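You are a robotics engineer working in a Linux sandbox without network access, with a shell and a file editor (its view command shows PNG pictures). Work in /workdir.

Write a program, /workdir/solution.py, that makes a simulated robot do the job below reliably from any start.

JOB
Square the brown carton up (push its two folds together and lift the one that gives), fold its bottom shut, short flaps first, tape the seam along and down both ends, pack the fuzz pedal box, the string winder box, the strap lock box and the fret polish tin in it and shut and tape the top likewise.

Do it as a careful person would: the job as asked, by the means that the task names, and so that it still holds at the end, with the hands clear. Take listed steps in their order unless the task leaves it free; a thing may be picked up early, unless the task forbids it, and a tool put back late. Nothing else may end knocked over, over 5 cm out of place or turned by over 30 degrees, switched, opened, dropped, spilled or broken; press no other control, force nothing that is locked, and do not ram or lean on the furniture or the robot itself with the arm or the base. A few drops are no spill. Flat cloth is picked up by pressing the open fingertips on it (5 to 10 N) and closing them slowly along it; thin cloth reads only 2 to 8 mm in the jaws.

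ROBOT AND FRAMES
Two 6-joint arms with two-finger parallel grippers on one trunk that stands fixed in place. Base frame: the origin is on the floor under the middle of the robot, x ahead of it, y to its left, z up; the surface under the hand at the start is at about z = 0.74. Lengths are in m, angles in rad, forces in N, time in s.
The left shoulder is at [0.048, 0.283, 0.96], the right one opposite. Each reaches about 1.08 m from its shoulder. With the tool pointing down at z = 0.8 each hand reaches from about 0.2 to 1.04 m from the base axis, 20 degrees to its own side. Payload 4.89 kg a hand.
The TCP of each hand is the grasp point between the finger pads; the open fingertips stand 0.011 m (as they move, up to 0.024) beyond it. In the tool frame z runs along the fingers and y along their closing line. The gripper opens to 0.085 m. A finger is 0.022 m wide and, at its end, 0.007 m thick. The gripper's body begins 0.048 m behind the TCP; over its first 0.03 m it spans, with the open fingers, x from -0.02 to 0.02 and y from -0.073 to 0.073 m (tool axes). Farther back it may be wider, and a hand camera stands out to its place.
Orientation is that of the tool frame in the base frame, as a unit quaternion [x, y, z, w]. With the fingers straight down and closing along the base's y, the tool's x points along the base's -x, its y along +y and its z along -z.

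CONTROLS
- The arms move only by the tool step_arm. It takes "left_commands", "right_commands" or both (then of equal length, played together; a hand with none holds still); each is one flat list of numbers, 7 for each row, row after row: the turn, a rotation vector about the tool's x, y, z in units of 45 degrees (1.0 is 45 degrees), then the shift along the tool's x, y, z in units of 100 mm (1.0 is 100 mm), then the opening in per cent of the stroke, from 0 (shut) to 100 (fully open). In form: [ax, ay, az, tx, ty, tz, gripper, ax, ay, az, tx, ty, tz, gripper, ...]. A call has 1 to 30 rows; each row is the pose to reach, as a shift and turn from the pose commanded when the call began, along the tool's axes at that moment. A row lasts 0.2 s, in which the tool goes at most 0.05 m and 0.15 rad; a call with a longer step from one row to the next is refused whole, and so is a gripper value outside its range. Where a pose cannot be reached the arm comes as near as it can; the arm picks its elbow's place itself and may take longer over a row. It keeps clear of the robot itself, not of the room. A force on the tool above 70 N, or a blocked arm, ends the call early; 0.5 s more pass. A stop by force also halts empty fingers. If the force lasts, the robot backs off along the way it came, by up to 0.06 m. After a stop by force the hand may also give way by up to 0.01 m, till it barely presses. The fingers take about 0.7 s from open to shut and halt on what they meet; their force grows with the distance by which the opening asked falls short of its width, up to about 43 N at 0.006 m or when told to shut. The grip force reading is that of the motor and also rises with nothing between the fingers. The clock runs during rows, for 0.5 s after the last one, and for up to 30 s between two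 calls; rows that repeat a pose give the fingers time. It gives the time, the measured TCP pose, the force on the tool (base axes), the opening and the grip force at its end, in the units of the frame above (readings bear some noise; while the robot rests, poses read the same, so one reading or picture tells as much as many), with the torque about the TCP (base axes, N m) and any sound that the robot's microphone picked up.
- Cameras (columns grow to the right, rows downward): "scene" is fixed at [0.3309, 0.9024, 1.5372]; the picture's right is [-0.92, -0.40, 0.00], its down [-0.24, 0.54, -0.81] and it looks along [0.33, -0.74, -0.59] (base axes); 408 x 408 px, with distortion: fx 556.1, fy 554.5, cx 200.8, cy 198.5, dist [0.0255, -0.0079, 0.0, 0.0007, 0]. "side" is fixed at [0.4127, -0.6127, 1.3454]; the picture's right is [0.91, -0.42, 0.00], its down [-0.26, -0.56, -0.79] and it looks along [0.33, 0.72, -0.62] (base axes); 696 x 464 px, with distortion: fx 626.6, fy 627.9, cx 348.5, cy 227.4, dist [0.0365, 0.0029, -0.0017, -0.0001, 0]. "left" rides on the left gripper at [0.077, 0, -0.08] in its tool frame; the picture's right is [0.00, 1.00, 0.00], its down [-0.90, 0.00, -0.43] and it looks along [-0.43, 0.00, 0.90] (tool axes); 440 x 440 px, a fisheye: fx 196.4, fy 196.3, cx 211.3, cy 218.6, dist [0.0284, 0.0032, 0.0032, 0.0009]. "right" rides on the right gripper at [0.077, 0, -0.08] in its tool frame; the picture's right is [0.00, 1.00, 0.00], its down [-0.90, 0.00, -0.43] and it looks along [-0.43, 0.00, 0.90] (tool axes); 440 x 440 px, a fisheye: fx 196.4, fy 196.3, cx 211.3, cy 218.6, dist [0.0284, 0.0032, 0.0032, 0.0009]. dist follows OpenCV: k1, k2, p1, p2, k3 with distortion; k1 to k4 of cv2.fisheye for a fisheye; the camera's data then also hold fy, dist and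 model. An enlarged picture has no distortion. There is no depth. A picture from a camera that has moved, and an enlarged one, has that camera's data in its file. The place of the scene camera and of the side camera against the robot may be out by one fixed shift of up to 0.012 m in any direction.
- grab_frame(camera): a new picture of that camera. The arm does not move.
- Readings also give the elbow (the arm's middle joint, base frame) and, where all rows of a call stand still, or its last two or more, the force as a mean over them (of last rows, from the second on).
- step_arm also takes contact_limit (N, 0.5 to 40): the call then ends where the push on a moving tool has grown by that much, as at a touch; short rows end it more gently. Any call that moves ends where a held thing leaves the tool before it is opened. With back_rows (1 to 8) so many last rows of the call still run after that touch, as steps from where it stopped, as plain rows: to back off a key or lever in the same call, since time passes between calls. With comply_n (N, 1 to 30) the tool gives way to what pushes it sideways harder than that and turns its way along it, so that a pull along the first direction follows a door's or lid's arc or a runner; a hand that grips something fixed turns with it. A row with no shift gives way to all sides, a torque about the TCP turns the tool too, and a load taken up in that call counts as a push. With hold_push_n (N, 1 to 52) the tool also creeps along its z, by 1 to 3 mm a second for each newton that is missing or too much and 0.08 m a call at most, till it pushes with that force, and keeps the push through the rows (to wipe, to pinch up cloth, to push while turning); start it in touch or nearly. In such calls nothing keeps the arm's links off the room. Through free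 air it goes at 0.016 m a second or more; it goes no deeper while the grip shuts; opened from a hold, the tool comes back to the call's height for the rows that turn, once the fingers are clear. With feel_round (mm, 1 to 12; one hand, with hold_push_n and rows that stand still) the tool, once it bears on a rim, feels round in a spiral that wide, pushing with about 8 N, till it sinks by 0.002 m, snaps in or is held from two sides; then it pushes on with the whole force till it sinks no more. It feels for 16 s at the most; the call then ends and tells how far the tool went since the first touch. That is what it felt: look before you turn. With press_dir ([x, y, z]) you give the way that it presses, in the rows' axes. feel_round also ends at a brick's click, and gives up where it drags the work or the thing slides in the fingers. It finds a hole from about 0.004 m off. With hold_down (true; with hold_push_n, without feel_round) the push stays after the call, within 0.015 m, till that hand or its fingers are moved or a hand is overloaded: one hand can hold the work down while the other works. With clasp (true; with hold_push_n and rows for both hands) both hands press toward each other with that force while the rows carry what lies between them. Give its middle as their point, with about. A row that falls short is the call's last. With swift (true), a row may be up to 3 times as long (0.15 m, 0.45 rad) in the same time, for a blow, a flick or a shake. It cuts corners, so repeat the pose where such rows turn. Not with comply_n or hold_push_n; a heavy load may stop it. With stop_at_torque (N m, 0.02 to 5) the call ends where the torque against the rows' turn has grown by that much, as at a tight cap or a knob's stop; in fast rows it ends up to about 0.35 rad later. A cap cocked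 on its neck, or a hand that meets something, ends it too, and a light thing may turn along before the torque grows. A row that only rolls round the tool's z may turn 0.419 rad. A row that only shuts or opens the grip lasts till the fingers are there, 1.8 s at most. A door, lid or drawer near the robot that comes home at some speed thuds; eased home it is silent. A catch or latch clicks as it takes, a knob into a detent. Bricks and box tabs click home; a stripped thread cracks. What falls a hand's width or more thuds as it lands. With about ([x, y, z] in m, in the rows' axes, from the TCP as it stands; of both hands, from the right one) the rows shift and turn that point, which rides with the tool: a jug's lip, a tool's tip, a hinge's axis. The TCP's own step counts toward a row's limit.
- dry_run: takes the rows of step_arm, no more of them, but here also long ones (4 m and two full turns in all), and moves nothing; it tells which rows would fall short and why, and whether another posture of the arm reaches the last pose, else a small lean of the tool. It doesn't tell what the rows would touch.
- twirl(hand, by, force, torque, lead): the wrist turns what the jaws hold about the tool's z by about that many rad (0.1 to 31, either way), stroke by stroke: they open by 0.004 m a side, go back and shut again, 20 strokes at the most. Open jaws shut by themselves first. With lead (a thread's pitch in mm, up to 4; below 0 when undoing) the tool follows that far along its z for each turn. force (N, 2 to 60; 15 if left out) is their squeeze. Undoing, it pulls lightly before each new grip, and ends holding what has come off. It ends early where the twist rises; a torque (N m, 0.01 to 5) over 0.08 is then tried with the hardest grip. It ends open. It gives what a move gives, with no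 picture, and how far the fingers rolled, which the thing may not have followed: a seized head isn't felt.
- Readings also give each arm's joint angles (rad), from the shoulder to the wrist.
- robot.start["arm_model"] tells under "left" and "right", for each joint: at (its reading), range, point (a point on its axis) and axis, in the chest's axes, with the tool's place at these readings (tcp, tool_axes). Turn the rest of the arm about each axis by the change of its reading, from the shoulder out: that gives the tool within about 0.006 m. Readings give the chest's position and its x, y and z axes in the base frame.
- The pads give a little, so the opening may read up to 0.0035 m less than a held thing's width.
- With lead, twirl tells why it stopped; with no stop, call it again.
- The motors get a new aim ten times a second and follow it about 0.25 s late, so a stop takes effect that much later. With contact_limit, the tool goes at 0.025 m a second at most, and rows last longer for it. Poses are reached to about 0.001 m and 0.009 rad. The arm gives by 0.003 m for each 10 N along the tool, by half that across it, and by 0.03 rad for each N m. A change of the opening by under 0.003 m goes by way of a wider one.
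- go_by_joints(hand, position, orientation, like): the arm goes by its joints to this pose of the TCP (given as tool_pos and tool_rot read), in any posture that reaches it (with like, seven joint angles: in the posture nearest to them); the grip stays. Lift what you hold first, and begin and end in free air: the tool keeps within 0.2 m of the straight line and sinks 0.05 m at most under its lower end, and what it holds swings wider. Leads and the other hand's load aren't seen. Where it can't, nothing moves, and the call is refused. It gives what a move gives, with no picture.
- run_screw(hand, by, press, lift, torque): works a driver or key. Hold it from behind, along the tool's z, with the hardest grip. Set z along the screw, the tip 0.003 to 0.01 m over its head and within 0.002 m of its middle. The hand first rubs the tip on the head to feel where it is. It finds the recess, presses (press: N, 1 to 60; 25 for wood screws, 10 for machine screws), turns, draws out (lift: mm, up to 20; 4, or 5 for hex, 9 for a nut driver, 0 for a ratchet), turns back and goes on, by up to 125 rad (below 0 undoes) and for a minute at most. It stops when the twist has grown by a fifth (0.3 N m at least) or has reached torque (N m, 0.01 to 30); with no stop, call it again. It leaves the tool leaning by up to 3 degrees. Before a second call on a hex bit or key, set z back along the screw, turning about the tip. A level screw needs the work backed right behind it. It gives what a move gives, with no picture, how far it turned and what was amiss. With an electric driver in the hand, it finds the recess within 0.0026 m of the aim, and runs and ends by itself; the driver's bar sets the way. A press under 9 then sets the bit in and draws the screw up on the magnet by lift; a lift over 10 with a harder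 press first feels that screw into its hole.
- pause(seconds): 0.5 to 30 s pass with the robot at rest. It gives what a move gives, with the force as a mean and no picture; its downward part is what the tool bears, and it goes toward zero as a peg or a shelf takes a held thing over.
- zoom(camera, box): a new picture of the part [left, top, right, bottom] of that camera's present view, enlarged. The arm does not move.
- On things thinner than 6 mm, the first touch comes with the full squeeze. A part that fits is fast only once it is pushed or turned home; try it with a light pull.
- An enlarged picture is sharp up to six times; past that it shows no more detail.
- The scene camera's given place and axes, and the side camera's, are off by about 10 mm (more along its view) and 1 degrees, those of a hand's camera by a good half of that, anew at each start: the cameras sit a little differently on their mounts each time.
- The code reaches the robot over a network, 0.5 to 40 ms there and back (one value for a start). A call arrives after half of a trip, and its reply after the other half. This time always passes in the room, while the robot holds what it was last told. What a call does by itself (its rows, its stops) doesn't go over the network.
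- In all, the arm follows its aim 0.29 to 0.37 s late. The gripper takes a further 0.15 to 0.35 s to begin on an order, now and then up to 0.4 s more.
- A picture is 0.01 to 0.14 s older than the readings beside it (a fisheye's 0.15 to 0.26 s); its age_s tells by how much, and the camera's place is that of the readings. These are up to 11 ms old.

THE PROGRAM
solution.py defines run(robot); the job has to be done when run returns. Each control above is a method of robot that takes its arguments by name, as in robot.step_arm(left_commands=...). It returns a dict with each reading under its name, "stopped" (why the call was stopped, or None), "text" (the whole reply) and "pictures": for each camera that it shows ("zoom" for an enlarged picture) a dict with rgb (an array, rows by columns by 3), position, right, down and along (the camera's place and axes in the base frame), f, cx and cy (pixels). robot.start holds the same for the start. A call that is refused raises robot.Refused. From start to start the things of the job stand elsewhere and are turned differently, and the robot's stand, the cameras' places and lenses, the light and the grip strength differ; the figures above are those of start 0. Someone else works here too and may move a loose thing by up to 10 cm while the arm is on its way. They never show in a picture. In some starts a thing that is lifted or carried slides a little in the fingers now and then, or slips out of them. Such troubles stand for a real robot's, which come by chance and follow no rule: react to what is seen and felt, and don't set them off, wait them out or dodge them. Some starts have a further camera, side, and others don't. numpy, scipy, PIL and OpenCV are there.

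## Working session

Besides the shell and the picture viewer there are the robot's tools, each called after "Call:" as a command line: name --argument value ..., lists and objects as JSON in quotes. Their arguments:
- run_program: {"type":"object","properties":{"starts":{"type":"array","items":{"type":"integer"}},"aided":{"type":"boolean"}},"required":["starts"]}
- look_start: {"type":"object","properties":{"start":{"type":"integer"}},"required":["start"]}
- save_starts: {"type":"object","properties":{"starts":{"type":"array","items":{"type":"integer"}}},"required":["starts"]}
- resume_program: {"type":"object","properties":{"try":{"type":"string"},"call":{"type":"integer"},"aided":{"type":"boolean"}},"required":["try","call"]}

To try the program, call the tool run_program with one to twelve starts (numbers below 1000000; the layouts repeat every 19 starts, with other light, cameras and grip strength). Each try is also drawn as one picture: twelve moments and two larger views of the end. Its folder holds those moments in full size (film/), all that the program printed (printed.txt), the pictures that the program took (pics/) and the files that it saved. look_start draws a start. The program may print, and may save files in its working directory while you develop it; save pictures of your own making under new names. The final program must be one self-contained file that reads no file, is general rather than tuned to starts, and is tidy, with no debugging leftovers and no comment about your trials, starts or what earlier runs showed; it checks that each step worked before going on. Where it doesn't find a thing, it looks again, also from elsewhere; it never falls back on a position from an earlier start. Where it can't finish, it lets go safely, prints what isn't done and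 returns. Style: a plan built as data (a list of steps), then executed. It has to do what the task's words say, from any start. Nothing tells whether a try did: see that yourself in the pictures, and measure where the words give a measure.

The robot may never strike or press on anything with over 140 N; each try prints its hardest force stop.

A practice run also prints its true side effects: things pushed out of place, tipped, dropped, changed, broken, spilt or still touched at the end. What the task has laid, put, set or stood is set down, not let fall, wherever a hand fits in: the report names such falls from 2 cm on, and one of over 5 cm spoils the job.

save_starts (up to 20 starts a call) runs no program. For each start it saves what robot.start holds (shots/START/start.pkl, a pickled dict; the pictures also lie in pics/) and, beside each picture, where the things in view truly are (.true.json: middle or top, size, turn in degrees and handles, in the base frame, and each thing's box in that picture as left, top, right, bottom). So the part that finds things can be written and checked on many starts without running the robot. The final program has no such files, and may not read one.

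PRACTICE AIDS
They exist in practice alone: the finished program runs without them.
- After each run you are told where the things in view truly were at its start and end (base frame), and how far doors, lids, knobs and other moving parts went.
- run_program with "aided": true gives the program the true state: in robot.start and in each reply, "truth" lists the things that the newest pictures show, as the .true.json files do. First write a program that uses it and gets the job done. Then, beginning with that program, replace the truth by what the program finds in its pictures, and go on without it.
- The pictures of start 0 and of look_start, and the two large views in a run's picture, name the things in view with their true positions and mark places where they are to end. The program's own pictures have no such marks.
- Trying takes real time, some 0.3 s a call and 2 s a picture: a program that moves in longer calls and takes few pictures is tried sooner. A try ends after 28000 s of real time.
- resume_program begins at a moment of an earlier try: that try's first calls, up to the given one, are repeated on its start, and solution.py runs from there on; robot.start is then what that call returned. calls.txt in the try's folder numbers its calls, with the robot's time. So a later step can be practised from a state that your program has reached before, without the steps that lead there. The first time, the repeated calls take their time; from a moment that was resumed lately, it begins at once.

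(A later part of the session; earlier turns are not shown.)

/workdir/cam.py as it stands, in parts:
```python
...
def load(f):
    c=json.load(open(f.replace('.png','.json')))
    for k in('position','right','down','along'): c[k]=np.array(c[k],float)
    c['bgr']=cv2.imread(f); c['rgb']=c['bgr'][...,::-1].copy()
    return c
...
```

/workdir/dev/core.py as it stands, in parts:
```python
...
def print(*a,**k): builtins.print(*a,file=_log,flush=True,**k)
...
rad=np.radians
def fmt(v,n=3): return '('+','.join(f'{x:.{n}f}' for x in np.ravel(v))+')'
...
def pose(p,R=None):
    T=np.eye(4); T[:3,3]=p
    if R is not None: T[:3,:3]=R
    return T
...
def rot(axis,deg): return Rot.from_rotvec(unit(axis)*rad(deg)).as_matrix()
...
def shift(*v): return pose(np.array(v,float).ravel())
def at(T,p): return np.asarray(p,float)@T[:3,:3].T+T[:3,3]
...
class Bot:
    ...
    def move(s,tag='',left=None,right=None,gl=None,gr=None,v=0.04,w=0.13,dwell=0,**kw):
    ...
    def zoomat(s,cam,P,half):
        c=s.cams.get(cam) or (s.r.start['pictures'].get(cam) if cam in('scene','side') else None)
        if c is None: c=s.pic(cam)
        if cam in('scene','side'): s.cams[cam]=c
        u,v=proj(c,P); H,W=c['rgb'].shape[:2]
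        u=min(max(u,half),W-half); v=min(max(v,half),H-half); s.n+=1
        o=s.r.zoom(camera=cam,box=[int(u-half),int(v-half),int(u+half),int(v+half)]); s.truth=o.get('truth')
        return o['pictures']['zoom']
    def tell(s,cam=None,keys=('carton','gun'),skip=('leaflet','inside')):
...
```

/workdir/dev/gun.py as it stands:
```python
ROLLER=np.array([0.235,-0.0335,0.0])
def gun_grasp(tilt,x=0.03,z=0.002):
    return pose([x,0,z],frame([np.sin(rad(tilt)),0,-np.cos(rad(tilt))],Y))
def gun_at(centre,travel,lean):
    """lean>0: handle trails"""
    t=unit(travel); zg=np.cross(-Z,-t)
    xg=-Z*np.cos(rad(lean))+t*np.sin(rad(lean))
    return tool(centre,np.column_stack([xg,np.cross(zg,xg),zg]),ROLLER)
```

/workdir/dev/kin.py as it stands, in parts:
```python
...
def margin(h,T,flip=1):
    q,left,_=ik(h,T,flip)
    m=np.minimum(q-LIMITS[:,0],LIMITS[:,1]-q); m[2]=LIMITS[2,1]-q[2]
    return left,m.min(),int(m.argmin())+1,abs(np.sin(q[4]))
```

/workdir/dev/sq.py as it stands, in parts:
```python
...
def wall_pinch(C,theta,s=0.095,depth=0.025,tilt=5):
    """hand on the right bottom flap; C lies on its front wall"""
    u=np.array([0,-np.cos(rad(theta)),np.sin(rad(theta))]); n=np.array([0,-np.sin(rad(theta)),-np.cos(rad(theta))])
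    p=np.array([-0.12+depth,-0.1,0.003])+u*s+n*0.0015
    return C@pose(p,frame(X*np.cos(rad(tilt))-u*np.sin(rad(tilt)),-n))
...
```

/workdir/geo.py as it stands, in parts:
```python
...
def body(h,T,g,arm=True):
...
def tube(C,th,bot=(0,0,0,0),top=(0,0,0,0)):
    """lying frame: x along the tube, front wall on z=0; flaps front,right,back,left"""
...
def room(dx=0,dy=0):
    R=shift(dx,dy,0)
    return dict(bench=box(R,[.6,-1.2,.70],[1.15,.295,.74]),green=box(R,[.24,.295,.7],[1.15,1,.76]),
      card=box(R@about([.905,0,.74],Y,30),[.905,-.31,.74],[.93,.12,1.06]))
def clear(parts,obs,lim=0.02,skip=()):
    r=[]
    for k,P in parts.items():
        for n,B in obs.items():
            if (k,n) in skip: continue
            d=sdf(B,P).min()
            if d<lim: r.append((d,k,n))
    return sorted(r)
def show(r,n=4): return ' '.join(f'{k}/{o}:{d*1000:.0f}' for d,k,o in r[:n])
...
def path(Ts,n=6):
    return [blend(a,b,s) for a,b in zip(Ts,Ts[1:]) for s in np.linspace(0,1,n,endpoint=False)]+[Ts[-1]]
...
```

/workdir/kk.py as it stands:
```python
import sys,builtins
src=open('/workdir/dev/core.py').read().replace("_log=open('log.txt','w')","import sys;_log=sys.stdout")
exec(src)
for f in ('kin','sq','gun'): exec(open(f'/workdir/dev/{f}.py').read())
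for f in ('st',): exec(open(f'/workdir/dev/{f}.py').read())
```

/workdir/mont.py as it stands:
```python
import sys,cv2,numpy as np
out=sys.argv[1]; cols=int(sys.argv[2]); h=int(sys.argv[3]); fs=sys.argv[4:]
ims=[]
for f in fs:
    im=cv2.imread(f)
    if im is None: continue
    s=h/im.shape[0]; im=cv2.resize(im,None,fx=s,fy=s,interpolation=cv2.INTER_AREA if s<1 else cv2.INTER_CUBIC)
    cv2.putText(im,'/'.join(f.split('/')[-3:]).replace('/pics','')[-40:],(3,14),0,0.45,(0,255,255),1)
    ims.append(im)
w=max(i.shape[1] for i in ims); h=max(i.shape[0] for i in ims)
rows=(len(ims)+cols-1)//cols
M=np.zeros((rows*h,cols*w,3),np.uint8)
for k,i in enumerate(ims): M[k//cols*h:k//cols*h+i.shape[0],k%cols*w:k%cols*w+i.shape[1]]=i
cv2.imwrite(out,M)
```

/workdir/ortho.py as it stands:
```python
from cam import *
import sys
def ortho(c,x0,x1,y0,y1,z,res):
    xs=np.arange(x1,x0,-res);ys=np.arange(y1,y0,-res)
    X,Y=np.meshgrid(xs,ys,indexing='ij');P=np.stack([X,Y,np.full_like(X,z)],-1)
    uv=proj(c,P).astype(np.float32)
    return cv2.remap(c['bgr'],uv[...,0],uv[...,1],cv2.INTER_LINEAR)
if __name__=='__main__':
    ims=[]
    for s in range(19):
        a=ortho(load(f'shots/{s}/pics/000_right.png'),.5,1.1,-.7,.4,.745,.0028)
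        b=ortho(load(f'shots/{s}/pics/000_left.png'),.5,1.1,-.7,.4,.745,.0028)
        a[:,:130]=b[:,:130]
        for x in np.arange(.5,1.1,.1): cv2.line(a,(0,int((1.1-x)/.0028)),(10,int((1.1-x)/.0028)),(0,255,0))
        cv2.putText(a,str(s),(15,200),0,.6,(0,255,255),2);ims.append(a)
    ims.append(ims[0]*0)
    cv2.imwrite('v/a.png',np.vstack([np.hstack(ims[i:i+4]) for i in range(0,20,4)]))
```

Call:
resume_program --try "029_start0" --call 175 --aided true

```text
start 0: the program ran to its end; ended at 339 s after 6 calls; force stops 0; side effects: carton gun is still touched; picture: runs/030_start0/film.png
truly, at the start (base frame, m): brown carton middle [0.763, -0.03, 0.742], turned -90.0 degrees; fuzz pedal box middle [0.68, 0.146, 0.761], turned -159.0 degrees; brown carton inside top [0.718, -0.03, 0.813], turned -90.0 degrees; string winder box middle [0.904, 0.191, 0.755], turned -164.0 degrees; strap lock box middle [0.656, 0.241, 0.753], turned -92.0 degrees; fret polish tin middle [0.8, 0.198, 0.755], turned -60.0 degrees; bridge saddle middle [0.54, 0.355, 0.749], turned -90.0 degrees; brown carton back bottom flap middle [0.677, -0.17, 0.751], turned to 0.0 degrees (shut 90.0, open 0.0); bass knob middle [0.596, 0.355, 0.749], turned -90.0 degrees; brown carton right bottom flap middle [0.681, -0.2, 0.744], turned to -0.0 degrees (shut 90.0, open 0.0); brown carton back wall middle [0.763, -0.17, 0.751], turned to 178.0 degrees (shut 90.0, open 0.0); brown carton right wall middle [0.763, -0.2, 0.744], turned to 2.0 degrees (shut 90.0, open 0.0); bridge saddle middle [0.54, 0.41, 0.749], turned -90.0 degrees; bridge thumb nut middle [0.596, 0.41, 0.75], turned -90.0 degrees; bass knob middle [0.652, 0.41, 0.749], turned -90.0 degrees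; red tape gun middle [0.809, -0.373, 0.769], turned 5.0 degrees
truly, at the end (base frame, m): brown carton middle [0.714, -0.03, 0.861], turned -163.0 degrees; fuzz pedal box middle [0.678, 0.165, 0.761], turned -160.0 degrees; brown carton inside top [0.735, -0.099, 0.906], turned -163.0 degrees; string winder box middle [0.904, 0.191, 0.755], turned -164.0 degrees; strap lock box middle [0.656, 0.241, 0.753], turned -92.0 degrees; fret polish tin middle [0.8, 0.198, 0.755], turned -60.0 degrees; red tape gun middle [0.513, -0.41, 1.113], turned 16.0 degrees; brown carton left bottom flap middle [0.802, -0.08, 0.908], turned to 89.9 degrees (shut 90.0, open 0.0); brown carton left wall middle [0.836, -0.069, 0.861], turned to 92.4 degrees (shut 90.0, open 0.0); brown carton front bottom flap middle [0.725, -0.064, 0.912], turned to 90.2 degrees (shut 90.0, open 0.0); brown carton back bottom flap middle [0.751, -0.132, 0.912], turned to 90.0 degrees (shut 90.0, open 0.0); brown carton left top flap middle [0.836, -0.069, 0.779], turned to -0.0 degrees (shut 90.0, open 0.0); brown carton back wall middle [0.762, -0.166, 0.861], turned to 87.6 degrees (shut 90.0, open 0.0); carton leaflet middle [1.0, -0.1, 0.873], turned -90.0 degrees; brown carton front top flap middle [0.715, -0.03, 0.775], turned to 0.1 degrees (shut 90.0, open 0.0); brown carton right top flap middle [0.641, -0.128, 0.779], turned to 0.0 degrees (shut 90.0, open 0.0)
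truly, parts that move: brown carton back bottom flap turns from 90 (shut) to 0 (open) degrees: 0 at the start, 0 to 90.3 on the way, 90 at the end; brown carton right bottom flap turns from 90 (shut) to 0 (open) degrees: -0 at the start, -0 to 90 on the way, 89.9 at the end; brown carton back wall turns from 90 (shut) to 0 (open) degrees: 178 at the start, 87.6 to 178 on the way, 87.6 at the end; brown carton right wall turns from 90 (shut) to 0 (open) degrees: 2 at the start, 2 to 92.4 on the way, 92.4 at the end; brown carton front bottom flap turns from 90 (shut) to 0 (open) degrees: 90.3 at the start, 90.2 to 90.3 on the way, 90.2 at the end; brown carton left wall turns from 90 (shut) to 0 (open) degrees: 92.4 at the start, 92.4 to 92.4 on the way, 92.4 at the end; brown carton front top flap turns from 90 (shut) to 0 (open) degrees: -0.1 at the start, -0.1 to 0.1 on the way, 0.1 at the end; brown carton right top flap turns from 90 (shut) to 0 (open) degrees: 0 at the start, 0 to 0 on the way, 0 at the end
```

```bash
cd /workdir; G='zoom|left' ./lg 3 3 480
```

```text
runs/030_start0 181 339.2 s zoom
[1] away  l:(717,6,1039) e0.6/0.0 F(1.0,0.2,-0.2) M(-0.02,-0.03,0.01) g0 r:(468,-425,1159) e6.1/0.0 F(0.2,-0.3,-3.8) M(-0.08,0.25,-0.03) g22
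(0.853,-0.003,0.958) (np.float64(0.023915710772542176), np.float64(0.8675287579615398), 2, np.float64(0.7890828099032138))
[4] look  l:(852,-5,956) e2.3/0.2 F(-0.1,-0.2,-0.3) M(-0.02,-0.02,0.06) g85
```

View /workdir/v/a.png

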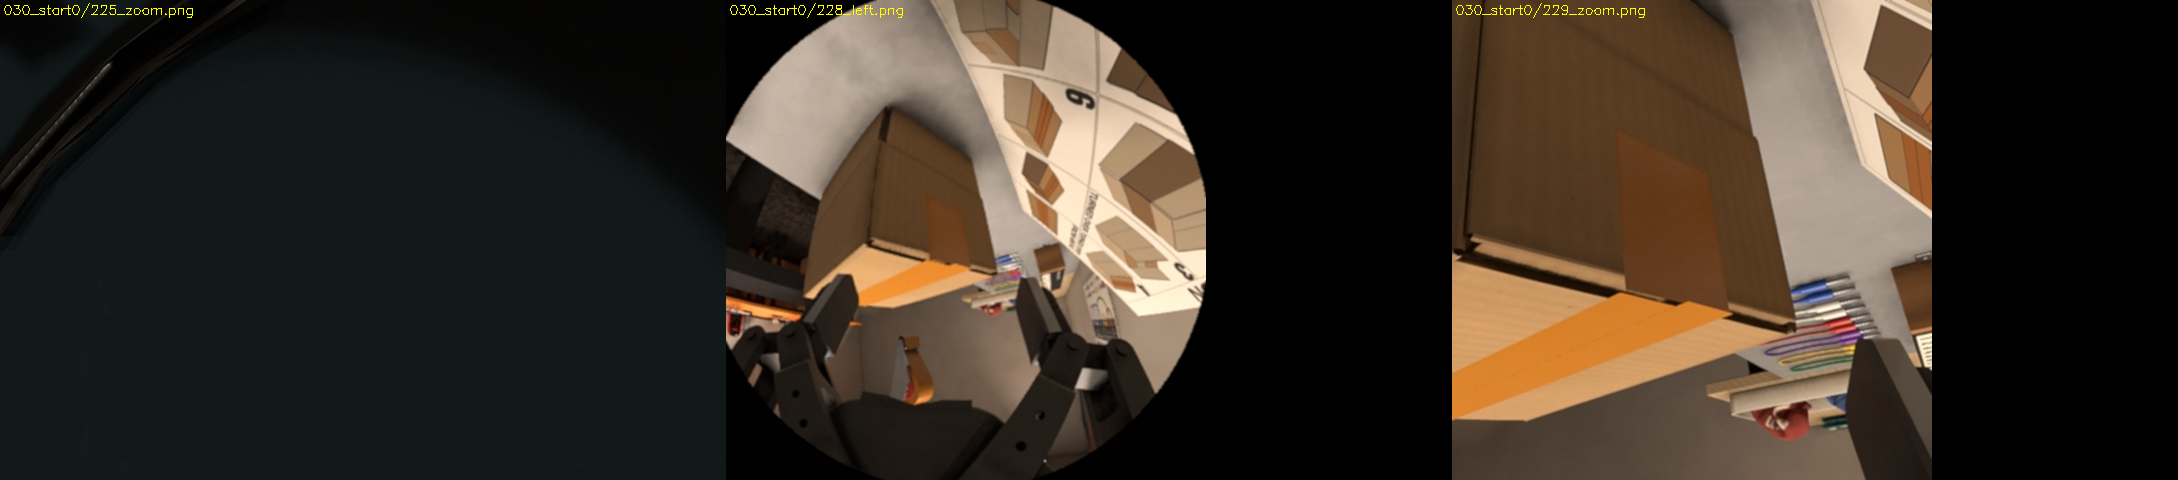

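```bash
cd /workdir; cat > dev/e9.py <<'EOF'
def run(robot):
    b=Bot(robot,dict(left=0,right=0))
    S=pose([.733,-.099,.74],rot(Z,16)); H=gun_grasp(45); top=.174
    K=lambda x,z,lean: S@gun_at([x,0,z],-X,lean)@H
    def look(x,z=top): b.zoomat('side',at(S,[x,0,z]),70)
    b.move('hold',left=shift(-.002,0,-.006)@b.T['left'],dwell=2)
    b.move('go',right=[K(x,z,l) for x,z,l in((-.1,top+.009,-30),(-.111,top+.004,-45),(-.113,top-.008,-55))],v=.005,dwell=2)
    for z in (.02,.035,.05,.065,.08):
        b.move('down',right=K(-.110,top-z,-55),v=.005,dwell=2)
    b.tell()
    for l in (48,44,41,38,34):
        a=rad(l); out=max(0,.0256*np.cos(a)-.0118*np.sin(a)-.012)
        b.move(f'tilt {l}',right=K(-.110-out,top-.08,-l),w=.04,dwell=2)
        if 'snap' in b.o['text']: break
    b.move('away',right=[K(-.15,top-.08,-45),K(-.19,top+.05,-30)],v=.02,dwell=2); look(-.1,top-.03);b.tell()
EOF
./mk dev/sq.py dev/st.py dev/gun.py dev/e9.py
```

```text
(no output)
```

Call:
resume_program --try "028_start0" --call 155 --aided true

```text
start 0: the program ran to its end; ended at 333 s after 16 calls; force stops 0; side effects: gear carton front bottom is still touched; carton gun is still touched; picture: runs/031_start0/film.png
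truly, at the start (base frame, m): brown carton middle [0.763, -0.03, 0.742], turned -90.0 degrees; fuzz pedal box middle [0.68, 0.146, 0.761], turned -159.0 degrees; brown carton inside top [0.718, -0.03, 0.813], turned -90.0 degrees; string winder box middle [0.904, 0.191, 0.755], turned -164.0 degrees; strap lock box middle [0.656, 0.241, 0.753], turned -92.0 degrees; fret polish tin middle [0.8, 0.198, 0.755], turned -60.0 degrees; bridge saddle middle [0.54, 0.355, 0.749], turned -90.0 degrees; brown carton back bottom flap middle [0.677, -0.17, 0.751], turned to 0.0 degrees (shut 90.0, open 0.0); bass knob middle [0.596, 0.355, 0.749], turned -90.0 degrees; brown carton right bottom flap middle [0.681, -0.2, 0.744], turned to -0.0 degrees (shut 90.0, open 0.0); brown carton back wall middle [0.763, -0.17, 0.751], turned to 178.0 degrees (shut 90.0, open 0.0); brown carton right wall middle [0.763, -0.2, 0.744], turned to 2.0 degrees (shut 90.0, open 0.0); bridge saddle middle [0.54, 0.41, 0.749], turned -90.0 degrees; bridge thumb nut middle [0.596, 0.41, 0.75], turned -90.0 degrees; bass knob middle [0.652, 0.41, 0.749], turned -90.0 degrees; red tape gun middle [0.809, -0.373, 0.769], turned 5.0 degrees
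truly, at the end (base frame, m): brown carton middle [0.721, -0.027, 0.861], turned -162.0 degrees; fuzz pedal box middle [0.678, 0.165, 0.761], turned -160.0 degrees; brown carton inside top [0.743, -0.095, 0.906], turned -162.0 degrees; string winder box middle [0.904, 0.191, 0.755], turned -164.0 degrees; strap lock box middle [0.656, 0.241, 0.753], turned -92.0 degrees; fret polish tin middle [0.8, 0.198, 0.755], turned -60.0 degrees; brown carton front bottom flap middle [0.732, -0.061, 0.912], turned to 90.3 degrees (shut 90.0, open 0.0); brown carton right bottom flap middle [0.683, -0.113, 0.908], turned to 89.9 degrees (shut 90.0, open 0.0); red tape gun middle [0.523, -0.156, 1.112], turned 16.0 degrees; brown carton back bottom flap middle [0.76, -0.127, 0.912], turned to 90.0 degrees (shut 90.0, open 0.0); brown carton right wall middle [0.649, -0.125, 0.861], turned to 92.4 degrees (shut 90.0, open 0.0); brown carton left wall middle [0.843, -0.063, 0.861], turned to 92.4 degrees (shut 90.0, open 0.0); brown carton back wall middle [0.771, -0.161, 0.861], turned to 87.6 degrees (shut 90.0, open 0.0); brown carton front top flap middle [0.721, -0.027, 0.775], turned to 0.5 degrees (shut 90.0, open 0.0); brown carton right top flap middle [0.649, -0.125, 0.779], turned to 0.0 degrees (shut 90.0, open 0.0); brown carton left top flap middle [0.843, -0.063, 0.779], turned to -0.0 degrees (shut 90.0, open 0.0)
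truly, parts that move: brown carton back bottom flap turns from 90 (shut) to 0 (open) degrees: 0 at the start, 0 to 90.3 on the way, 90 at the end; brown carton right bottom flap turns from 90 (shut) to 0 (open) degrees: -0 at the start, -0 to 90 on the way, 89.9 at the end; brown carton back wall turns from 90 (shut) to 0 (open) degrees: 178 at the start, 87.6 to 178 on the way, 87.6 at the end; brown carton right wall turns from 90 (shut) to 0 (open) degrees: 2 at the start, 2 to 92.4 on the way, 92.4 at the end; brown carton front bottom flap turns from 90 (shut) to 0 (open) degrees: 90.3 at the start, 90.3 to 90.3 on the way, 90.3 at the end; brown carton left wall turns from 90 (shut) to 0 (open) degrees: 92.4 at the start, 92.4 to 92.4 on the way, 92.4 at the end; brown carton front top flap turns from 90 (shut) to 0 (open) degrees: -0.1 at the start, -0.1 to 0.6 on the way, 0.5 at the end; brown carton right top flap turns from 90 (shut) to 0 (open) degrees: 0 at the start, 0 to 0 on the way, 0 at the end
```

```bash
cd /workdir; G=zoom ./lg 1 1 440
```

```text
runs/031_start0 171 332.6 s zoom
[1] hold  l:(717,-45,939) e5.8/0.6 F(0.0,0.8,11.9) M(-0.04,0.00,-0.02) g0
[2] go  r:(500,-168,1078) e2.8/0.3 F(-7.8,-3.4,4.7) M(-0.09,0.39,0.03) g22
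    >> heard: rip
[3] go  r:(481,-173,1051) e0.8/0.9 F(-1.9,-0.4,-3.8) M(-0.19,0.55,0.01) g22
    >> heard: rip
[4] down  r:(483,-172,1039) e1.6/1.6 F(-5.2,-1.8,-3.7) M(-0.35,1.00,0.10) g22
    >> heard: rip
[5] down  r:(484,-172,1023) e1.6/1.7 F(-5.5,-1.9,-3.4) M(-0.38,1.08,0.07) g22
    >> heard: rip
[6] down  r:(484,-172,1008) e1.6/1.9 F(-5.9,-2.3,-3.5) M(-0.40,1.11,0.00) g22
[7] down  r:(484,-172,993) e1.8/1.6 F(-5.0,-1.4,-3.5) M(-0.32,1.03,0.06) g22
[8] down  r:(483,-171,977) e3.1/1.3 F(-3.6,-1.2,-3.9) M(-0.25,0.84,0.03) g22
   TRUTH C@[0.711, -0.031, 0.861],y-164.0,t90 babo=90 baW=88 frbo=90 frto=-0 leto=-0 leW=92 ribo=90 rito=0 riW=92 
[9] tilt 48  r:(501,-166,995) e2.4/1.2 F(-3.3,-0.7,-4.0) M(-0.23,0.78,0.08) g22
[10] tilt 44  r:(511,-164,1005) e3.0/1.5 F(-11.6,-3.6,-0.6) M(-0.21,1.01,0.32) g22
[11] tilt 41  r:(520,-162,1011) e2.7/1.2 F(-12.1,-4.8,2.0) M(-0.23,0.90,0.21) g22
[12] tilt 38  r:(528,-160,1017) e3.7/1.3 F(-12.8,-4.4,3.1) M(-0.16,0.93,0.31) g22
[13] tilt 34  r:(538,-157,1025) e4.3/1.3 F(-13.6,-5.0,5.7) M(-0.08,0.93,0.34) g22
[14] away  r:(480,-172,1159) e2.2/0.4 F(-0.3,0.2,-3.3) M(-0.07,0.25,-0.01) g22
    >> heard: snap
   TRUTH C@[0.721, -0.027, 0.861],y-162.0,t90 babo=90 baW=88 frbo=90 frto=0 leto=-0 leW=92 ribo=90 rito=0 riW=92 
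```

View /workdir/v/a.png

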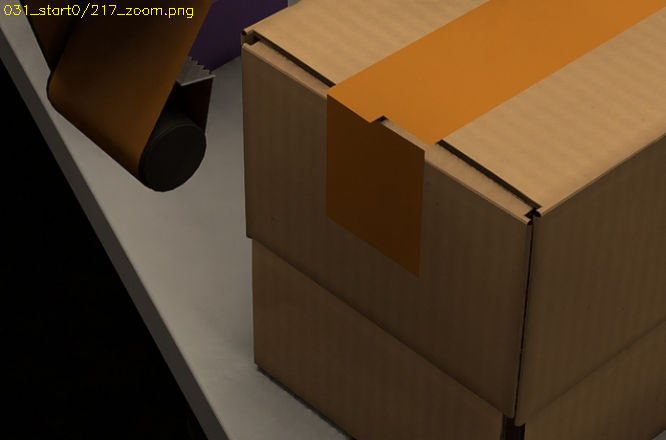

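```bash
cd /workdir; cut -c1-220 runs/025_start0/log.txt | head -40; python3 mont.py v/a.png 4 400 runs/025_start0/pics/119_right.png runs/025_start0/pics/127_right.png runs/025_start0/film/05_234s.png runs/025_start0/film/07_247s.png
```

```text
[2] over  l:(710,-25,1090) e3.1/0.2 F(0.2,-0.2,-0.4) M(0.01,0.02,-0.01) g0 r:(733,-143,1027) e3.3/0.5 F(0.3,0.7,0.7) M(-0.03,-0.01,-0.01) g84
[3] hold  l:(711,-26,1017) e1.1/0.1 F(0.3,0.1,0.1) M(0.02,0.01,0.01) g0 r:(731,-143,917) e1.1/0.4 F(0.9,0.9,3.4) M(0.01,0.01,0.02) g85
[4] touch  l:(710,-26,1006) e5.6/0.1 F(0.4,-0.7,-0.5) M(-0.02,0.01,0.00) g0
    >> stopped in row 8 (left hand): the force on the tool changed by as much as was asked; the commanded pose now lies on the row's line, as far along as the tool got
(0.0004,-0.0005,-0.0005)
[5] fold  l:(714,-83,943) e3.1/0.5 F(0.3,-2.4,5.3) M(-0.09,-0.02,-0.01) g0
   TRUTH C@[0.724, -0.033, 0.861],y-175.0,t90 babo=-0 bato=1 baW=93 frbo=86 frto=0 lebo=94 leto=-0 leW=87 ribo=93 riW=87
[6] press  l:(715,-83,939) e3.2/0.4 F(-1.9,-1.4,4.9) M(-0.03,0.05,-0.01) g0
   TRUTH C@[0.725, -0.033, 0.861],y-175.0,t90 babo=-0 bato=1 baW=93 frbo=90 frto=0 lebo=94 leto=-0 leW=87 ribo=93 riW=87
[7] off  r:(730,-143,1028) e1.1/0.4 F(-0.3,0.2,0.4) M(-0.03,-0.03,-0.02) g85
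   TRUTH C@[0.725, -0.033, 0.861],y-175.0,t90 babo=-0 bato=1 baW=93 frbo=90 frto=1 lebo=90 leto=-0 ribo=90 rito=0 riW=87
[9] round  r:(757,-218,987) e1.6/0.3 F(0.7,-0.4,-0.6) M(0.01,0.05,-0.01) g0
[10] fold  r:(756,-178,986) e2.4/0.2 F(0.7,-4.9,2.5) M(-0.02,-0.01,-0.04) g0
   TRUTH C@[0.725, -0.028, 0.861],y-175.0,t90 babo=14 bato=-0 baW=93 frbo=90 frto=4 lebo=90 leto=-0 ribo=90 rito=0 riW=87
[11] fold  r:(754,-155,974) e3.1/0.3 F(0.7,-2.8,5.5) M(0.04,0.00,0.03) g0
   TRUTH C@[0.725, -0.028, 0.861],y-175.0,t90 babo=39 bato=-0 baW=93 frbo=90 frto=5 lebo=90 leto=-0 ribo=90 rito=0 riW=87
[12] fold  r:(751,-120,955) e15.3/0.6 F(-3.2,-6.9,29.8) M(-0.12,0.10,-0.02) g0
   TRUTH C@[0.723, -0.016, 0.86],y-174.0,t90 babo=67 bato=-1 baW=93 frbo=90 frto=10 lebo=90 leto=-0 ribo=90 rito=0 riW=87
[13] press  r:(751,-120,955) e18.2/0.5 F(-5.0,-5.7,34.5) M(-0.11,0.13,-0.03) g0
   TRUTH C@[0.723, -0.016, 0.86],y-174.0,t90 babo=67 bato=-1 baW=93 frbo=90 frto=10 lebo=90 leto=-0 ribo=90 rito=0 riW=87
[14] along  l:(660,-82,942) e1.7/0.5 F(1.3,-0.1,3.8) M(-0.04,-0.05,0.02) g0 r:(789,-116,940) e1.9/0.5 F(-2.1,-0.6,5.2) M(-0.01,0.07,-0.01) g0
   TRUTH C@[0.714, -0.023, 0.861],y-168.0,t90 babo=90 bato=-0 baW=87 frbo=88 frto=3 lebo=90 leto=-0 ribo=90 rito=0 riW=93
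[15] swing  l:(663,-92,942) e1.0/0.3 F(0.4,0.4,3.0) M(-0.02,-0.07,-0.03) g0
   TRUTH C@[0.714, -0.024, 0.861],y-168.0,t90 babo=90 bato=0 baW=87 frbo=88 frto=3 lebo=90 leto=-0 ribo=90 rito=0 riW=93
[16] open  l:(666,-110,941) e0.6/0.6 F(-0.1,2.3,3.8) M(0.11,-0.02,-0.01) g34
   TRUTH C@[0.71, -0.03, 0.861],y-164.0,t90 babo=90 bato=1 baW=88 frbo=88 frto=0 lebo=90 leto=-0 ribo=90 rito=0 riW=92
[17] press  l:(666,-110,939) e5.7/0.7 F(-0.5,1.5,12.2) M(0.10,-0.03,-0.04) g34
   TRUTH C@[0.71, -0.03, 0.861],y-164.0,t90 babo=90 bato=1 baW=88 frbo=90 frto=0 lebo=90 leto=-0 ribo=90 rito=0 riW=92
[18] off  r:(721,-361,1029) e1.9/0.6 F(0.0,0.6,1.2) M(0.00,0.00,0.00) g51
   TRUTH C@[0.71, -0.03, 0.861],y-164.0,t90 babo=90 bato=1 baW=88 frbo=90 frto=0 lebo=90 leto=-0 ribo=90 rito=0 riW=92
[20] to gun  r:(699,-398,819) e2.7/0.4 F(-0.2,-0.8,0.5) M(0.01,-0.01,-0.02) g51
[21] in  r:(747,-396,772) e1.3/0.5 F(-0.2,-0.3,-0.4) M(0.00,-0.01,0.02) g51
[22] grip  r:(747,-397,772) e1.9/0.4 F(-0.0,0.2,1.8) M(-0.02,0.12,0.01) g22
[23] lift  r:(726,-394,972) e2.0/0.7 F(-0.3,0.3,-3.8) M(-0.15,0.38,0.00) g22
   TRUTH C@[0.71, -0.03, 0.861],y-164.0,t90 babo=90 bato=1 baW=88 frbo=90 frto=0 lebo=90 ribo=90 rito=0 riW=92 red tape gun@[0.787, -0.371, 0.969],y5.0,t0
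```

View /workdir/v/a.png

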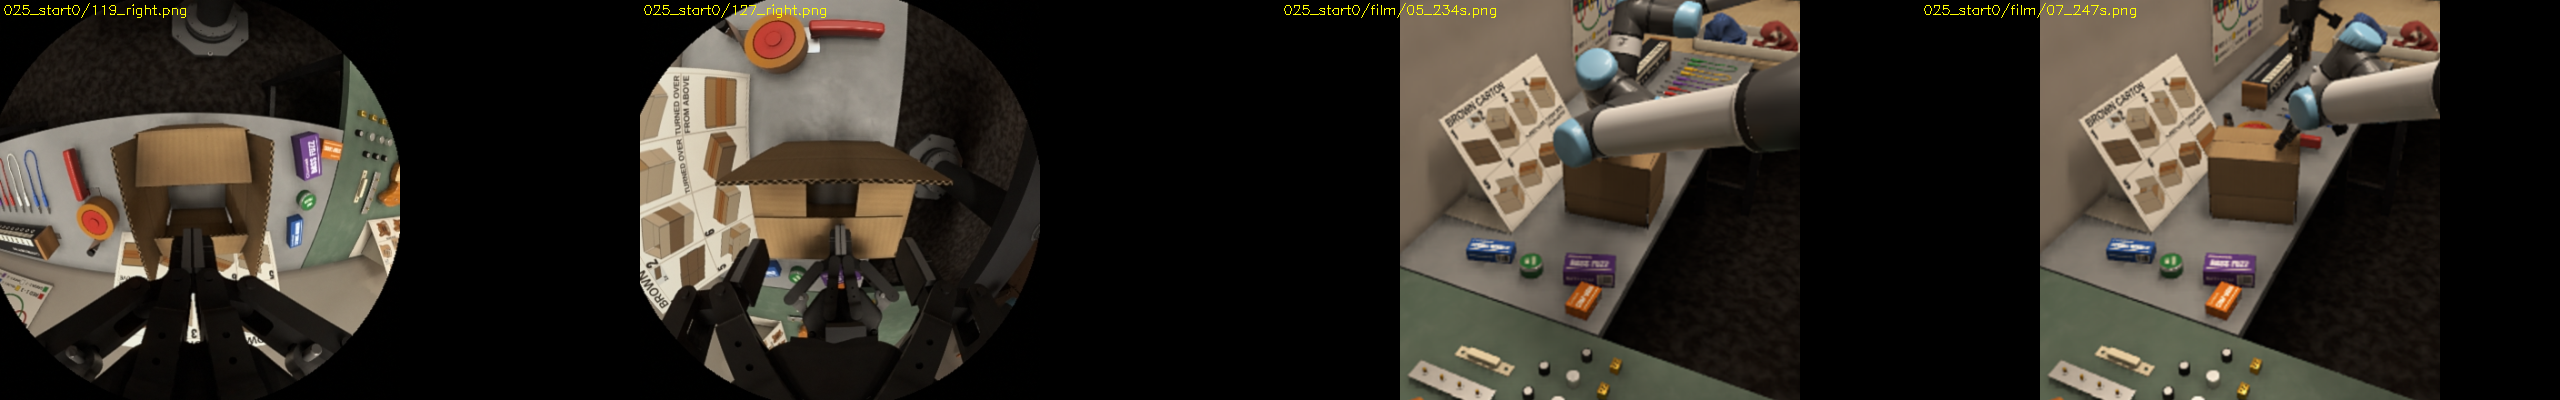

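```bash
cd /workdir; cat lay.py | head -20; cat > /tmp/l.py <<'EOF'
import sys,json,glob; sys.path.insert(0,'/workdir')
from kk import *
OFF=[(0,0),(.1,-.05),(0,-.15),(0,-.05),(-.05,-.05),(0,-.05),(.05,-.1),(-.05,0),(0,-.15),(0,-.1),(-.05,-.15),(0,-.1),(0,-.2),(.1,-.1),(.1,-.05),(-.05,-.15),(0,-.1),(.05,-.2),(.05,0)]
L=[]
for s in range(19):
    T={}
    for f in glob.glob(f'/workdir/shots/{s}/pics/*.true.json'):
        d=json.load(open(f))
        for t in (d if isinstance(d,list) else d.get('things',d)): T[t['name']]=t
    o=np.array(OFF[s]); row=dict(off=OFF[s]); msg=f'{s:2d} {OFF[s]}'
    c=T['brown carton']; row['C']=c['centre'][:2]+[c['yaw']+90]; msg+=f" C{fmt(np.array(c['centre'][:2])-o,2)}{c['yaw']+90:+.0f}"
    g=T.get('red tape gun'); 
    if g: row['G']=g['handles'][0][:2]+[g['yaw']]; msg+=f" G{fmt(np.array(g['handles'][0][:2])-o,2)}{g['yaw']:+.0f}"
    for n in('fuzz pedal box','string winder box','strap lock box','fret polish tin'):
        t=T.get(n)
        if not t: msg+=' ?'; continue
        p=np.array(t['centre'][:2]); row[n]=list(p)+[t['yaw']]
        dl=p-[.06,.42]; dr=p-[.06,-.42]; rel=(t['yaw']-np.degrees(np.arctan2(dl[1],dl[0]))+90)%180-90
        msg+=f" | {fmt(p-o,2)} {np.hypot(*dl):.2f}/{np.hypot(*dr):.2f} {rel:+.0f}"
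    print(msg); L.append(row)
json.dump(L,open('/workdir/layouts.json','w'))
EOF
python3 /tmp/l.py
```

```text
import json,glob,numpy as np
from cam import *
from ortho import ortho
def things(s):
    th={}
    for f in glob.glob(f'/workdir/shots/{s}/pics/*.true.json'):
        for t in json.load(open(f))['things']: th.setdefault(t['name'],[]).append(t)
    return th
if __name__=='__main__':
    c=load('shots/0/pics/000_left.png'); print(onz(c,240,14,.74),onz(c,240,150,.74),onz(c,238,330,.74))
    for s in range(19):
        th=things(s)
        ks=sorted({tuple(t['centre'][:2]) for n in('bass knob',) for t in th.get(n,[])})
        a=ortho(load(f'shots/{s}/pics/000_right.png'),.45,.8,-.62,-.45,.74,.002).astype(float).mean(2)
        p=np.median(a,1); e=.8-.002*np.argmin(np.diff(cv2.GaussianBlur(np.log(p+20)[:,None],(1,5),0).ravel()))
        i=th['brown carton inside'][0]; y=np.radians(i['yaw']+90)
        print(s,round(e,3),ks[:1],'carton',np.round(np.array(i['top'][:2])+.045*np.array([np.cos(y),np.sin(y)]),3),i['yaw']+90)
 0 (0, 0) C(0.76,-0.03)+0 G(0.72,-0.40)+5 | (0.68,0.15) 0.68/0.84 +45 | (0.90,0.19) 0.87/1.04 +31 | (0.66,0.24) 0.62/0.89 -75 | (0.80,0.20) 0.77/0.96 -43
 1 (0.1, -0.05) C(0.76,-0.03)+0 | (0.70,0.16) 0.80/0.91 -57 | (0.85,0.30) 0.90/1.11 -5 | (0.74,0.29) 0.80/1.02 -86 | (0.82,0.22) 0.90/1.05 -89Traceback (most recent call last):
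  File "/tmp/l.py", line 11, in <module>
    c=T['brown carton']; row['C']=c['centre'][:2]+[c['yaw']+90]; msg+=f" C{fmt(np.array(c['centre'][:2])-o,2)}{c['yaw']+90:+.0f}"
      ~^^^^^^^^^^^^^^^^
KeyError: 'brown carton'
```

```bash
cd /workdir; python3 - <<'EOF'
s=open('/tmp/l.py').read()
s=s.replace("c=T['brown carton']; row['C']=c['centre'][:2]+[c['yaw']+90]; msg+=f\" C{fmt(np.array(c['centre'][:2])-o,2)}{c['yaw']+90:+.0f}\"",
"c=T['brown carton inside']; y=rad(c['yaw']+90); cc=np.array(c['top'][:2])+.045*np.array([np.cos(y),np.sin(y)]); row['C']=list(cc)+[c['yaw']+90]; msg+=f\" C{fmt(cc-o,2)}{c['yaw']+90:+.0f}\"")
open('/tmp/l.py','w').write(s)
EOF
python3 /tmp/l.py
```

```text
 0 (0, 0) C(0.76,-0.03)+0 G(0.72,-0.40)+5 | (0.68,0.15) 0.68/0.84 +45 | (0.90,0.19) 0.87/1.04 +31 | (0.66,0.24) 0.62/0.89 -75 | (0.80,0.20) 0.77/0.96 -43
 1 (0.1, -0.05) C(0.76,-0.03)+0 | (0.70,0.16) 0.80/0.91 -57 | (0.85,0.30) 0.90/1.11 -5 | (0.74,0.29) 0.80/1.02 -86 | (0.82,0.22) 0.90/1.05 -89
 2 (0, -0.15) C(0.76,-0.01)+5 | (0.88,0.29) 0.87/0.99 -8 | (0.84,0.17) 0.87/0.89 -51 | (0.70,0.17) 0.75/0.78 -85 | (0.96,0.19) 0.97/1.01 +86
 3 (0, -0.05) C(0.76,-0.03)+0 | (0.70,0.14) 0.72/0.82 +27 | (0.81,0.13) 0.83/0.90 -66 | (0.89,0.22) 0.87/1.02 -34 | (0.63,0.25) 0.61/0.84 -9
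 4 (-0.05, -0.05) C(0.73,-0.03)+14 | (0.70,0.14) 0.68/0.78 +11 | (0.87,0.18) 0.81/0.94 -80 | (0.64,0.27) 0.57/0.83 +78 | (0.76,0.23) 0.69/0.88 +30
 5 (0, -0.05) C(0.76,-0.03)+0 | (0.70,0.14) 0.72/0.82 +27 | (0.90,0.18) 0.88/1.00 -58 | (0.70,0.28) 0.67/0.91 -87 | (0.81,0.20) 0.80/0.94 -35
 6 (0.05, -0.1) C(0.76,-0.03)+0 | (0.70,0.14) 0.79/0.83 +29 | (0.87,0.26) 0.90/1.04 -89 | (0.69,0.28) 0.72/0.90 +43 | (0.79,0.23) 0.83/0.95 -69
 7 (-0.05, 0) C(0.75,-0.03)-15 | (0.68,0.16) 0.63/0.81 -73 | (0.92,0.23) 0.83/1.03 +10 | (0.77,0.17) 0.70/0.88 -87 | (0.81,0.26) 0.72/0.97 +14
 8 (0, -0.15) C(0.76,-0.06)-9 | (0.66,0.13) 0.75/0.72 +61 | (0.80,0.22) 0.82/0.89 +42 | (0.70,0.27) 0.71/0.84 -56 | (0.91,0.23) 0.92/0.99 +55
 9 (0, -0.1) C(0.76,-0.03)+0 | (0.71,0.16) 0.74/0.81 +8 | (0.86,0.16) 0.88/0.93 +11 | (0.64,0.29) 0.63/0.84 -41 | (0.83,0.27) 0.81/0.97 -65
10 (-0.05, -0.15) C(0.76,-0.03)+0 | (0.70,0.14) 0.73/0.72 +36 | (0.84,0.14) 0.85/0.84 +30 | (0.69,0.30) 0.64/0.81 +48 | (0.87,0.25) 0.82/0.92 +47
11 (0, -0.1) C(0.76,-0.03)+0 | (0.70,0.14) 0.74/0.79 +31 | (0.89,0.21) 0.89/0.98 +27 | (0.65,0.28) 0.64/0.84 -62 | (0.77,0.25) 0.76/0.91 -15
12 (0, -0.2) C(0.72,-0.03)+2 | (0.79,0.14) 0.87/0.81 +18 | (0.83,0.27) 0.84/0.91 +88 | (0.67,0.23) 0.73/0.76 +80 | (0.95,0.21) 0.98/0.98 -64
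13 (0.1, -0.1) C(0.71,-0.06)+9 | (0.73,0.17) 0.85/0.91 +41 | (0.88,0.19) 0.98/1.06 -10 | (0.66,0.29) 0.74/0.93 -2 | (0.78,0.27) 0.86/1.01 -21
14 (0.1, -0.05) C(0.75,-0.07)-13 | (0.70,0.16) 0.80/0.91 +17 | (0.90,0.17) 0.99/1.09 +48 | (0.70,0.28) 0.76/0.98 -76 | (0.79,0.26) 0.85/1.04 -63
15 (-0.05, -0.15) C(0.76,-0.03)+0 | (0.70,0.14) 0.73/0.72 +36 | (0.91,0.16) 0.90/0.91 +11 | (0.70,0.21) 0.69/0.76 +38 | (0.81,0.25) 0.77/0.87 +73
16 (0, -0.1) C(0.74,-0.03)-9 | (0.74,0.14) 0.78/0.82 +33 | (0.92,0.22) 0.91/1.02 +77 | (0.68,0.22) 0.69/0.82 +45 | (0.80,0.24) 0.79/0.92 +25
17 (0.05, -0.2) C(0.69,-0.02)+12 | (0.67,0.16) 0.81/0.76 +33 | (0.86,0.19) 0.95/0.94 +45 | (0.65,0.28) 0.73/0.81 -39 | (0.75,0.24) 0.83/0.87 -5
18 (0.05, 0) C(0.76,-0.05)-6 | (0.69,0.17) 0.73/0.90 +47 | (0.84,0.13) 0.88/0.99 +22 | (0.68,0.29) 0.69/0.98 +47 | (0.86,0.22) 0.87/1.07 +4
```

```bash
cd /workdir; cat dev/e2.py dev/e3.py dev/e4.py | cut -c1-220; cat > /tmp/c.py <<'EOF'
import sys; sys.path.insert(0,'/workdir')
from geo import *
for cx in(.69,.67):
 C=pose([cx,-.08,.74])
 for th in(29,36,45):
  for s,dep,tilt,g in((.04,.006,35,25),(.04,.006,35,40),(.04,.012,35,25),(.04,.012,25,30),(.03,.012,35,30),(.05,.012,15,30)):
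    T=wall_pinch(C,th,s,dep,tilt); obs={**room(),**tube(C,th)}
    r=[]
    for k in(0,.02,.04): r+=clear(body('right',shift(-k,0,0)@T,g),obs,.03)
    best={}
    for d,a,b in r: best[a,b]=min(best.get((a,b),1),d)
    print(cx,th,(s,dep,tilt,g),show(sorted((d,*k) for k,d in best.items()),5),fmt(margin('right',T),2))
EOF
python3 /tmp/c.py
```

```text
def run(robot):
    b=Bot(robot,dict(left=0,right=0))
    H=gun_grasp(45); t=-X; P=np.array([0.765,0.0,0.762])
    RL=frame([0.5,-0.5,-0.7],[1,1,0]); 
    b.move('turn',right=gun_at(P+0.08*Z,t,0)@H,left=pose([0.70,0.13,0.87],RL),gl=100,dwell=3)
    b.move('down',right=gun_at(P+0.01*Z,t,0)@H,dwell=3)
    b.move('touch',right=gun_at(P-0.01*Z,t,0)@H,v=0.003,contact_limit=4)
    b.move('press',right=shift(0,0,-0.006)@b.T['right'],dwell=3)
    b.zoomat('left',P,70)
    for k in range(3):
        b.move('roll',right=shift(t*0.02)@b.T['right'],v=0.005,dwell=3)
    b.zoomat('left',P,70)
    b.move('up',right=shift(0,0,0.03)@b.T['right'],v=0.005,dwell=3); b.zoomat('left',P,70)
    b.move('down',right=gun_at(P+0.01*Z,t,33)@H,dwell=3)
    b.move('touch',right=gun_at(P-0.01*Z,t,33)@H,v=0.003,contact_limit=4)
    b.move('press',right=shift(0,0,-0.006)@b.T['right'],dwell=3)
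    b.zoomat('left',P,70)
    for k in range(3):
        b.move('roll',right=shift(t*0.02)@b.T['right'],v=0.005,dwell=3)
    b.zoomat('left',P,70)
    b.move('up',right=shift(0,0,0.03)@b.T['right'],v=0.005,dwell=3); b.zoomat('left',P,70)
def run(robot):
    b=Bot(robot)
    C=truth_carton(b); C1=pose([0.69,-0.08,0.74])
    open_tube(b,C,C1)
    b.move('away',left=pose([0.60,0.22,0.95],frame([0.4,-0.7,-0.6],[1,0.6,0])),right=shift(-0.02,-0.02,0.06)@b.T['right'],gl=100)
    b.tell('left')
    C=truth_carton(b); th=truth_theta(b)
    pre=wall_pinch(C,th)@shift(0,0,-0.08)
    b.move('round',right=[pose([0.5,-0.3,0.92],frame([0.6,0,-0.8],Y)),pre],gr=45)
    b.move('in',right=wall_pinch(C,th),v=0.02); b.pic('right')
    b.move('pinch',gr=0,dwell=4);b.tell()
    for top in(90,110,125,140):
        b.move('roll',right=[wall_pinch(C,a) for a in np.linspace(th,top,8)[1:]],dwell=3);b.tell('left',keys=('wall',))
        back=top-45
        b.move('roll',right=[wall_pinch(C,a) for a in np.linspace(top,back,5)[1:]],dwell=3);b.tell(keys=('wall',))
        b.move('let',gr=70,dwell=4);b.tell()
        C=truth_carton(b); th=truth_theta(b)
        b.move('re',right=wall_pinch(C,th));b.move('pinch',gr=0,dwell=4)
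def run(robot):
    b=Bot(robot,dict(left=100,right=0))
    b.tell('right')
    C=pose([0.692,-0.08,0.74])@pose([0,0,0],rot(Z,.7)); th=29
    wp=lambda C,a: wall_pinch(C,a,0.04,0.006,35)
    b.move('round',right=[pose([0.52,-0.32,0.92],frame([0.5,0.2,-0.8],Y)),shift(-.06,0,.01)@wp(C,th)],gr=25)
    b.move('in',right=wp(C,th),v=0.02); b.pic('right')
    b.move('pinch',gr=0,dwell=4);b.tell()
    for top in(90,110,130,150):
        b.move('roll',right=[wp(C,a) for a in np.linspace(th,top,10)[1:]],dwell=3);b.tell('left',keys=('wall','flap'))
        back=top-45
        b.move('roll',right=[wp(C,a) for a in np.linspace(top,back,5)[1:]],dwell=3);b.tell(keys=('wall',))
        b.move('let',gr=40,dwell=4);b.tell()
        C=truth_carton(b); th=truth_theta(b)
        b.move('re',right=wp(C,th),contact_limit=5);b.move('pinch',gr=0,dwell=4)
0.69 29 (0.04, 0.006, 35, 25) pad/bench:2 link/backB:5 pad/rightB:8 link/rightB:10 pad/backB:18 (0.47,0.06,4.00,0.78)
0.69 29 (0.04, 0.006, 35, 40) pad/bench:-1 link/backB:4 pad/backB:12 pad/rightB:15 link/rightB:17 (0.47,0.06,4.00,0.78)
0.69 29 (0.04, 0.012, 35, 25) pad/bench:-1 link/backB:2 pad/rightB:8 link/rightB:10 pad/backB:18 (0.46,0.08,4.00,0.78)
0.69 29 (0.04, 0.012, 25, 30) pad/bench:-1 link/backB:3 pad/rightB:10 link/rightB:12 pad/backB:16 (0.45,-0.07,4.00,0.90)
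0.69 29 (0.03, 0.012, 35, 30) pad/bench:-5 link/backB:3 pad/rightB:10 link/rightB:12 pad/frontB:15 (0.46,0.08,4.00,0.80)
0.69 29 (0.05, 0.012, 15, 30) pad/bench:1 link/backB:5 pad/rightB:10 pad/backB:12 link/rightB:13 (0.43,-0.16,4.00,0.98)
0.69 36 (0.04, 0.006, 35, 25) pad/bench:6 pad/rightB:8 link/rightB:10 link/backB:11 pad/frontB:22 (0.48,0.14,4.00,0.83)
0.69 36 (0.04, 0.006, 35, 40) pad/bench:2 link/backB:8 pad/rightB:14 link/rightB:16 pad/backB:22 (0.48,0.14,4.00,0.83)
0.69 36 (0.04, 0.012, 35, 25) pad/bench:2 link/backB:7 pad/rightB:8 link/rightB:10 pad/frontB:22 (0.48,0.16,4.00,0.83)
0.69 36 (0.04, 0.012, 25, 30) pad/bench:0 pad/rightB:10 link/backB:10 link/rightB:12 pad/frontB:25 (0.46,-0.01,4.00,0.93)
0.69 36 (0.03, 0.012, 35, 30) pad/bench:-3 pad/rightB:10 link/backB:10 link/rightB:12 pad/frontB:14 (0.47,0.15,4.00,0.84)
0.69 36 (0.05, 0.012, 15, 30) pad/bench:5 link/backB:9 pad/rightB:10 link/rightB:12 pad/backB:21 (0.44,-0.13,4.00,0.99)
0.69 45 (0.04, 0.006, 35, 25) pad/rightB:8 pad/bench:9 link/rightB:10 link/backB:20 pad/frontB:22 (0.50,0.23,4.00,0.89)
0.69 45 (0.04, 0.006, 35, 40) pad/bench:7 pad/rightB:14 link/rightB:16 link/backB:17 pad/frontB:25 (0.50,0.23,4.00,0.89)
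0.69 45 (0.04, 0.012, 35, 25) pad/bench:5 pad/rightB:8 link/rightB:10 link/backB:16 pad/frontB:22 (0.49,0.25,4.00,0.89)
0.69 45 (0.04, 0.012, 25, 30) pad/bench:3 pad/rightB:10 link/rightB:12 link/backB:21 pad/frontB:25 (0.47,0.06,4.00,0.96)
0.69 45 (0.03, 0.012, 35, 30) pad/bench:-0 pad/rightB:10 link/rightB:12 pad/frontB:14 link/backB:20 (0.49,0.24,4.00,0.90)
0.69 45 (0.05, 0.012, 15, 30) pad/rightB:10 pad/bench:11 link/rightB:12 link/backB:19 (0.45,-0.07,4.00,1.00)
0.67 29 (0.04, 0.006, 35, 25) link/backB:5 pad/rightB:8 link/rightB:10 pad/backB:18 pad/bench:19 (0.49,-0.00,4.00,0.77)
0.67 29 (0.04, 0.006, 35, 40) link/backB:4 pad/backB:12 pad/rightB:15 link/rightB:17 pad/bench:19 (0.49,-0.00,4.00,0.77)
0.67 29 (0.04, 0.012, 35, 25) link/backB:2 pad/rightB:8 link/rightB:10 pad/bench:13 pad/backB:18 (0.48,0.02,4.00,0.77)
0.67 29 (0.04, 0.012, 25, 30) link/backB:3 pad/rightB:10 link/rightB:12 pad/bench:13 pad/backB:16 (0.46,-0.13,4.00,0.90)
0.67 29 (0.03, 0.012, 35, 30) link/backB:3 pad/rightB:10 link/rightB:12 pad/bench:13 pad/frontB:15 (0.48,0.01,4.00,0.79)
0.67 29 (0.05, 0.012, 15, 30) link/backB:5 pad/rightB:10 pad/backB:12 link/rightB:13 pad/bench:17 (0.45,-0.14,4.00,0.98)
0.67 36 (0.04, 0.006, 35, 25) pad/rightB:8 link/rightB:10 link/backB:11 pad/bench:20 pad/frontB:22 (0.50,0.07,4.00,0.82)
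0.67 36 (0.04, 0.006, 35, 40) link/backB:8 pad/rightB:14 link/rightB:16 pad/bench:20 pad/backB:22 (0.50,0.07,4.00,0.82)
0.67 36 (0.04, 0.012, 35, 25) link/backB:7 pad/rightB:8 link/rightB:10 pad/bench:15 pad/frontB:22 (0.50,0.09,4.00,0.82)
0.67 36 (0.04, 0.012, 25, 30) pad/rightB:10 link/backB:10 link/rightB:12 pad/bench:16 pad/frontB:25 (0.48,-0.08,4.00,0.93)
0.67 36 (0.03, 0.012, 35, 30) pad/rightB:10 link/backB:10 link/rightB:12 pad/bench:13 pad/frontB:14 (0.49,0.09,4.00,0.84)
0.67 36 (0.05, 0.012, 15, 30) link/backB:9 pad/rightB:10 link/rightB:12 pad/bench:19 pad/backB:21 (0.46,-0.18,4.00,0.99)
0.67 45 (0.04, 0.006, 35, 25) pad/rightB:8 link/rightB:10 link/backB:20 pad/frontB:22 pad/bench:24 (0.51,0.17,4.00,0.89)
0.67 45 (0.04, 0.006, 35, 40) pad/rightB:14 link/rightB:16 link/backB:17 pad/bench:22 pad/frontB:25 (0.51,0.17,4.00,0.89)
0.67 45 (0.04, 0.012, 35, 25) pad/rightB:8 link/rightB:10 link/backB:16 pad/bench:19 pad/frontB:22 (0.51,0.19,4.00,0.89)
0.67 45 (0.04, 0.012, 25, 30) pad/rightB:10 link/rightB:12 pad/bench:19 link/backB:21 pad/frontB:25 (0.49,-0.00,4.00,0.96)
0.67 45 (0.03, 0.012, 35, 30) pad/rightB:10 link/rightB:12 pad/frontB:14 pad/bench:14 link/backB:20 (0.50,0.18,4.00,0.90)
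0.67 45 (0.05, 0.012, 15, 30) pad/rightB:10 link/rightB:12 link/backB:19 pad/bench:22 (0.46,-0.13,4.00,1.00)
```

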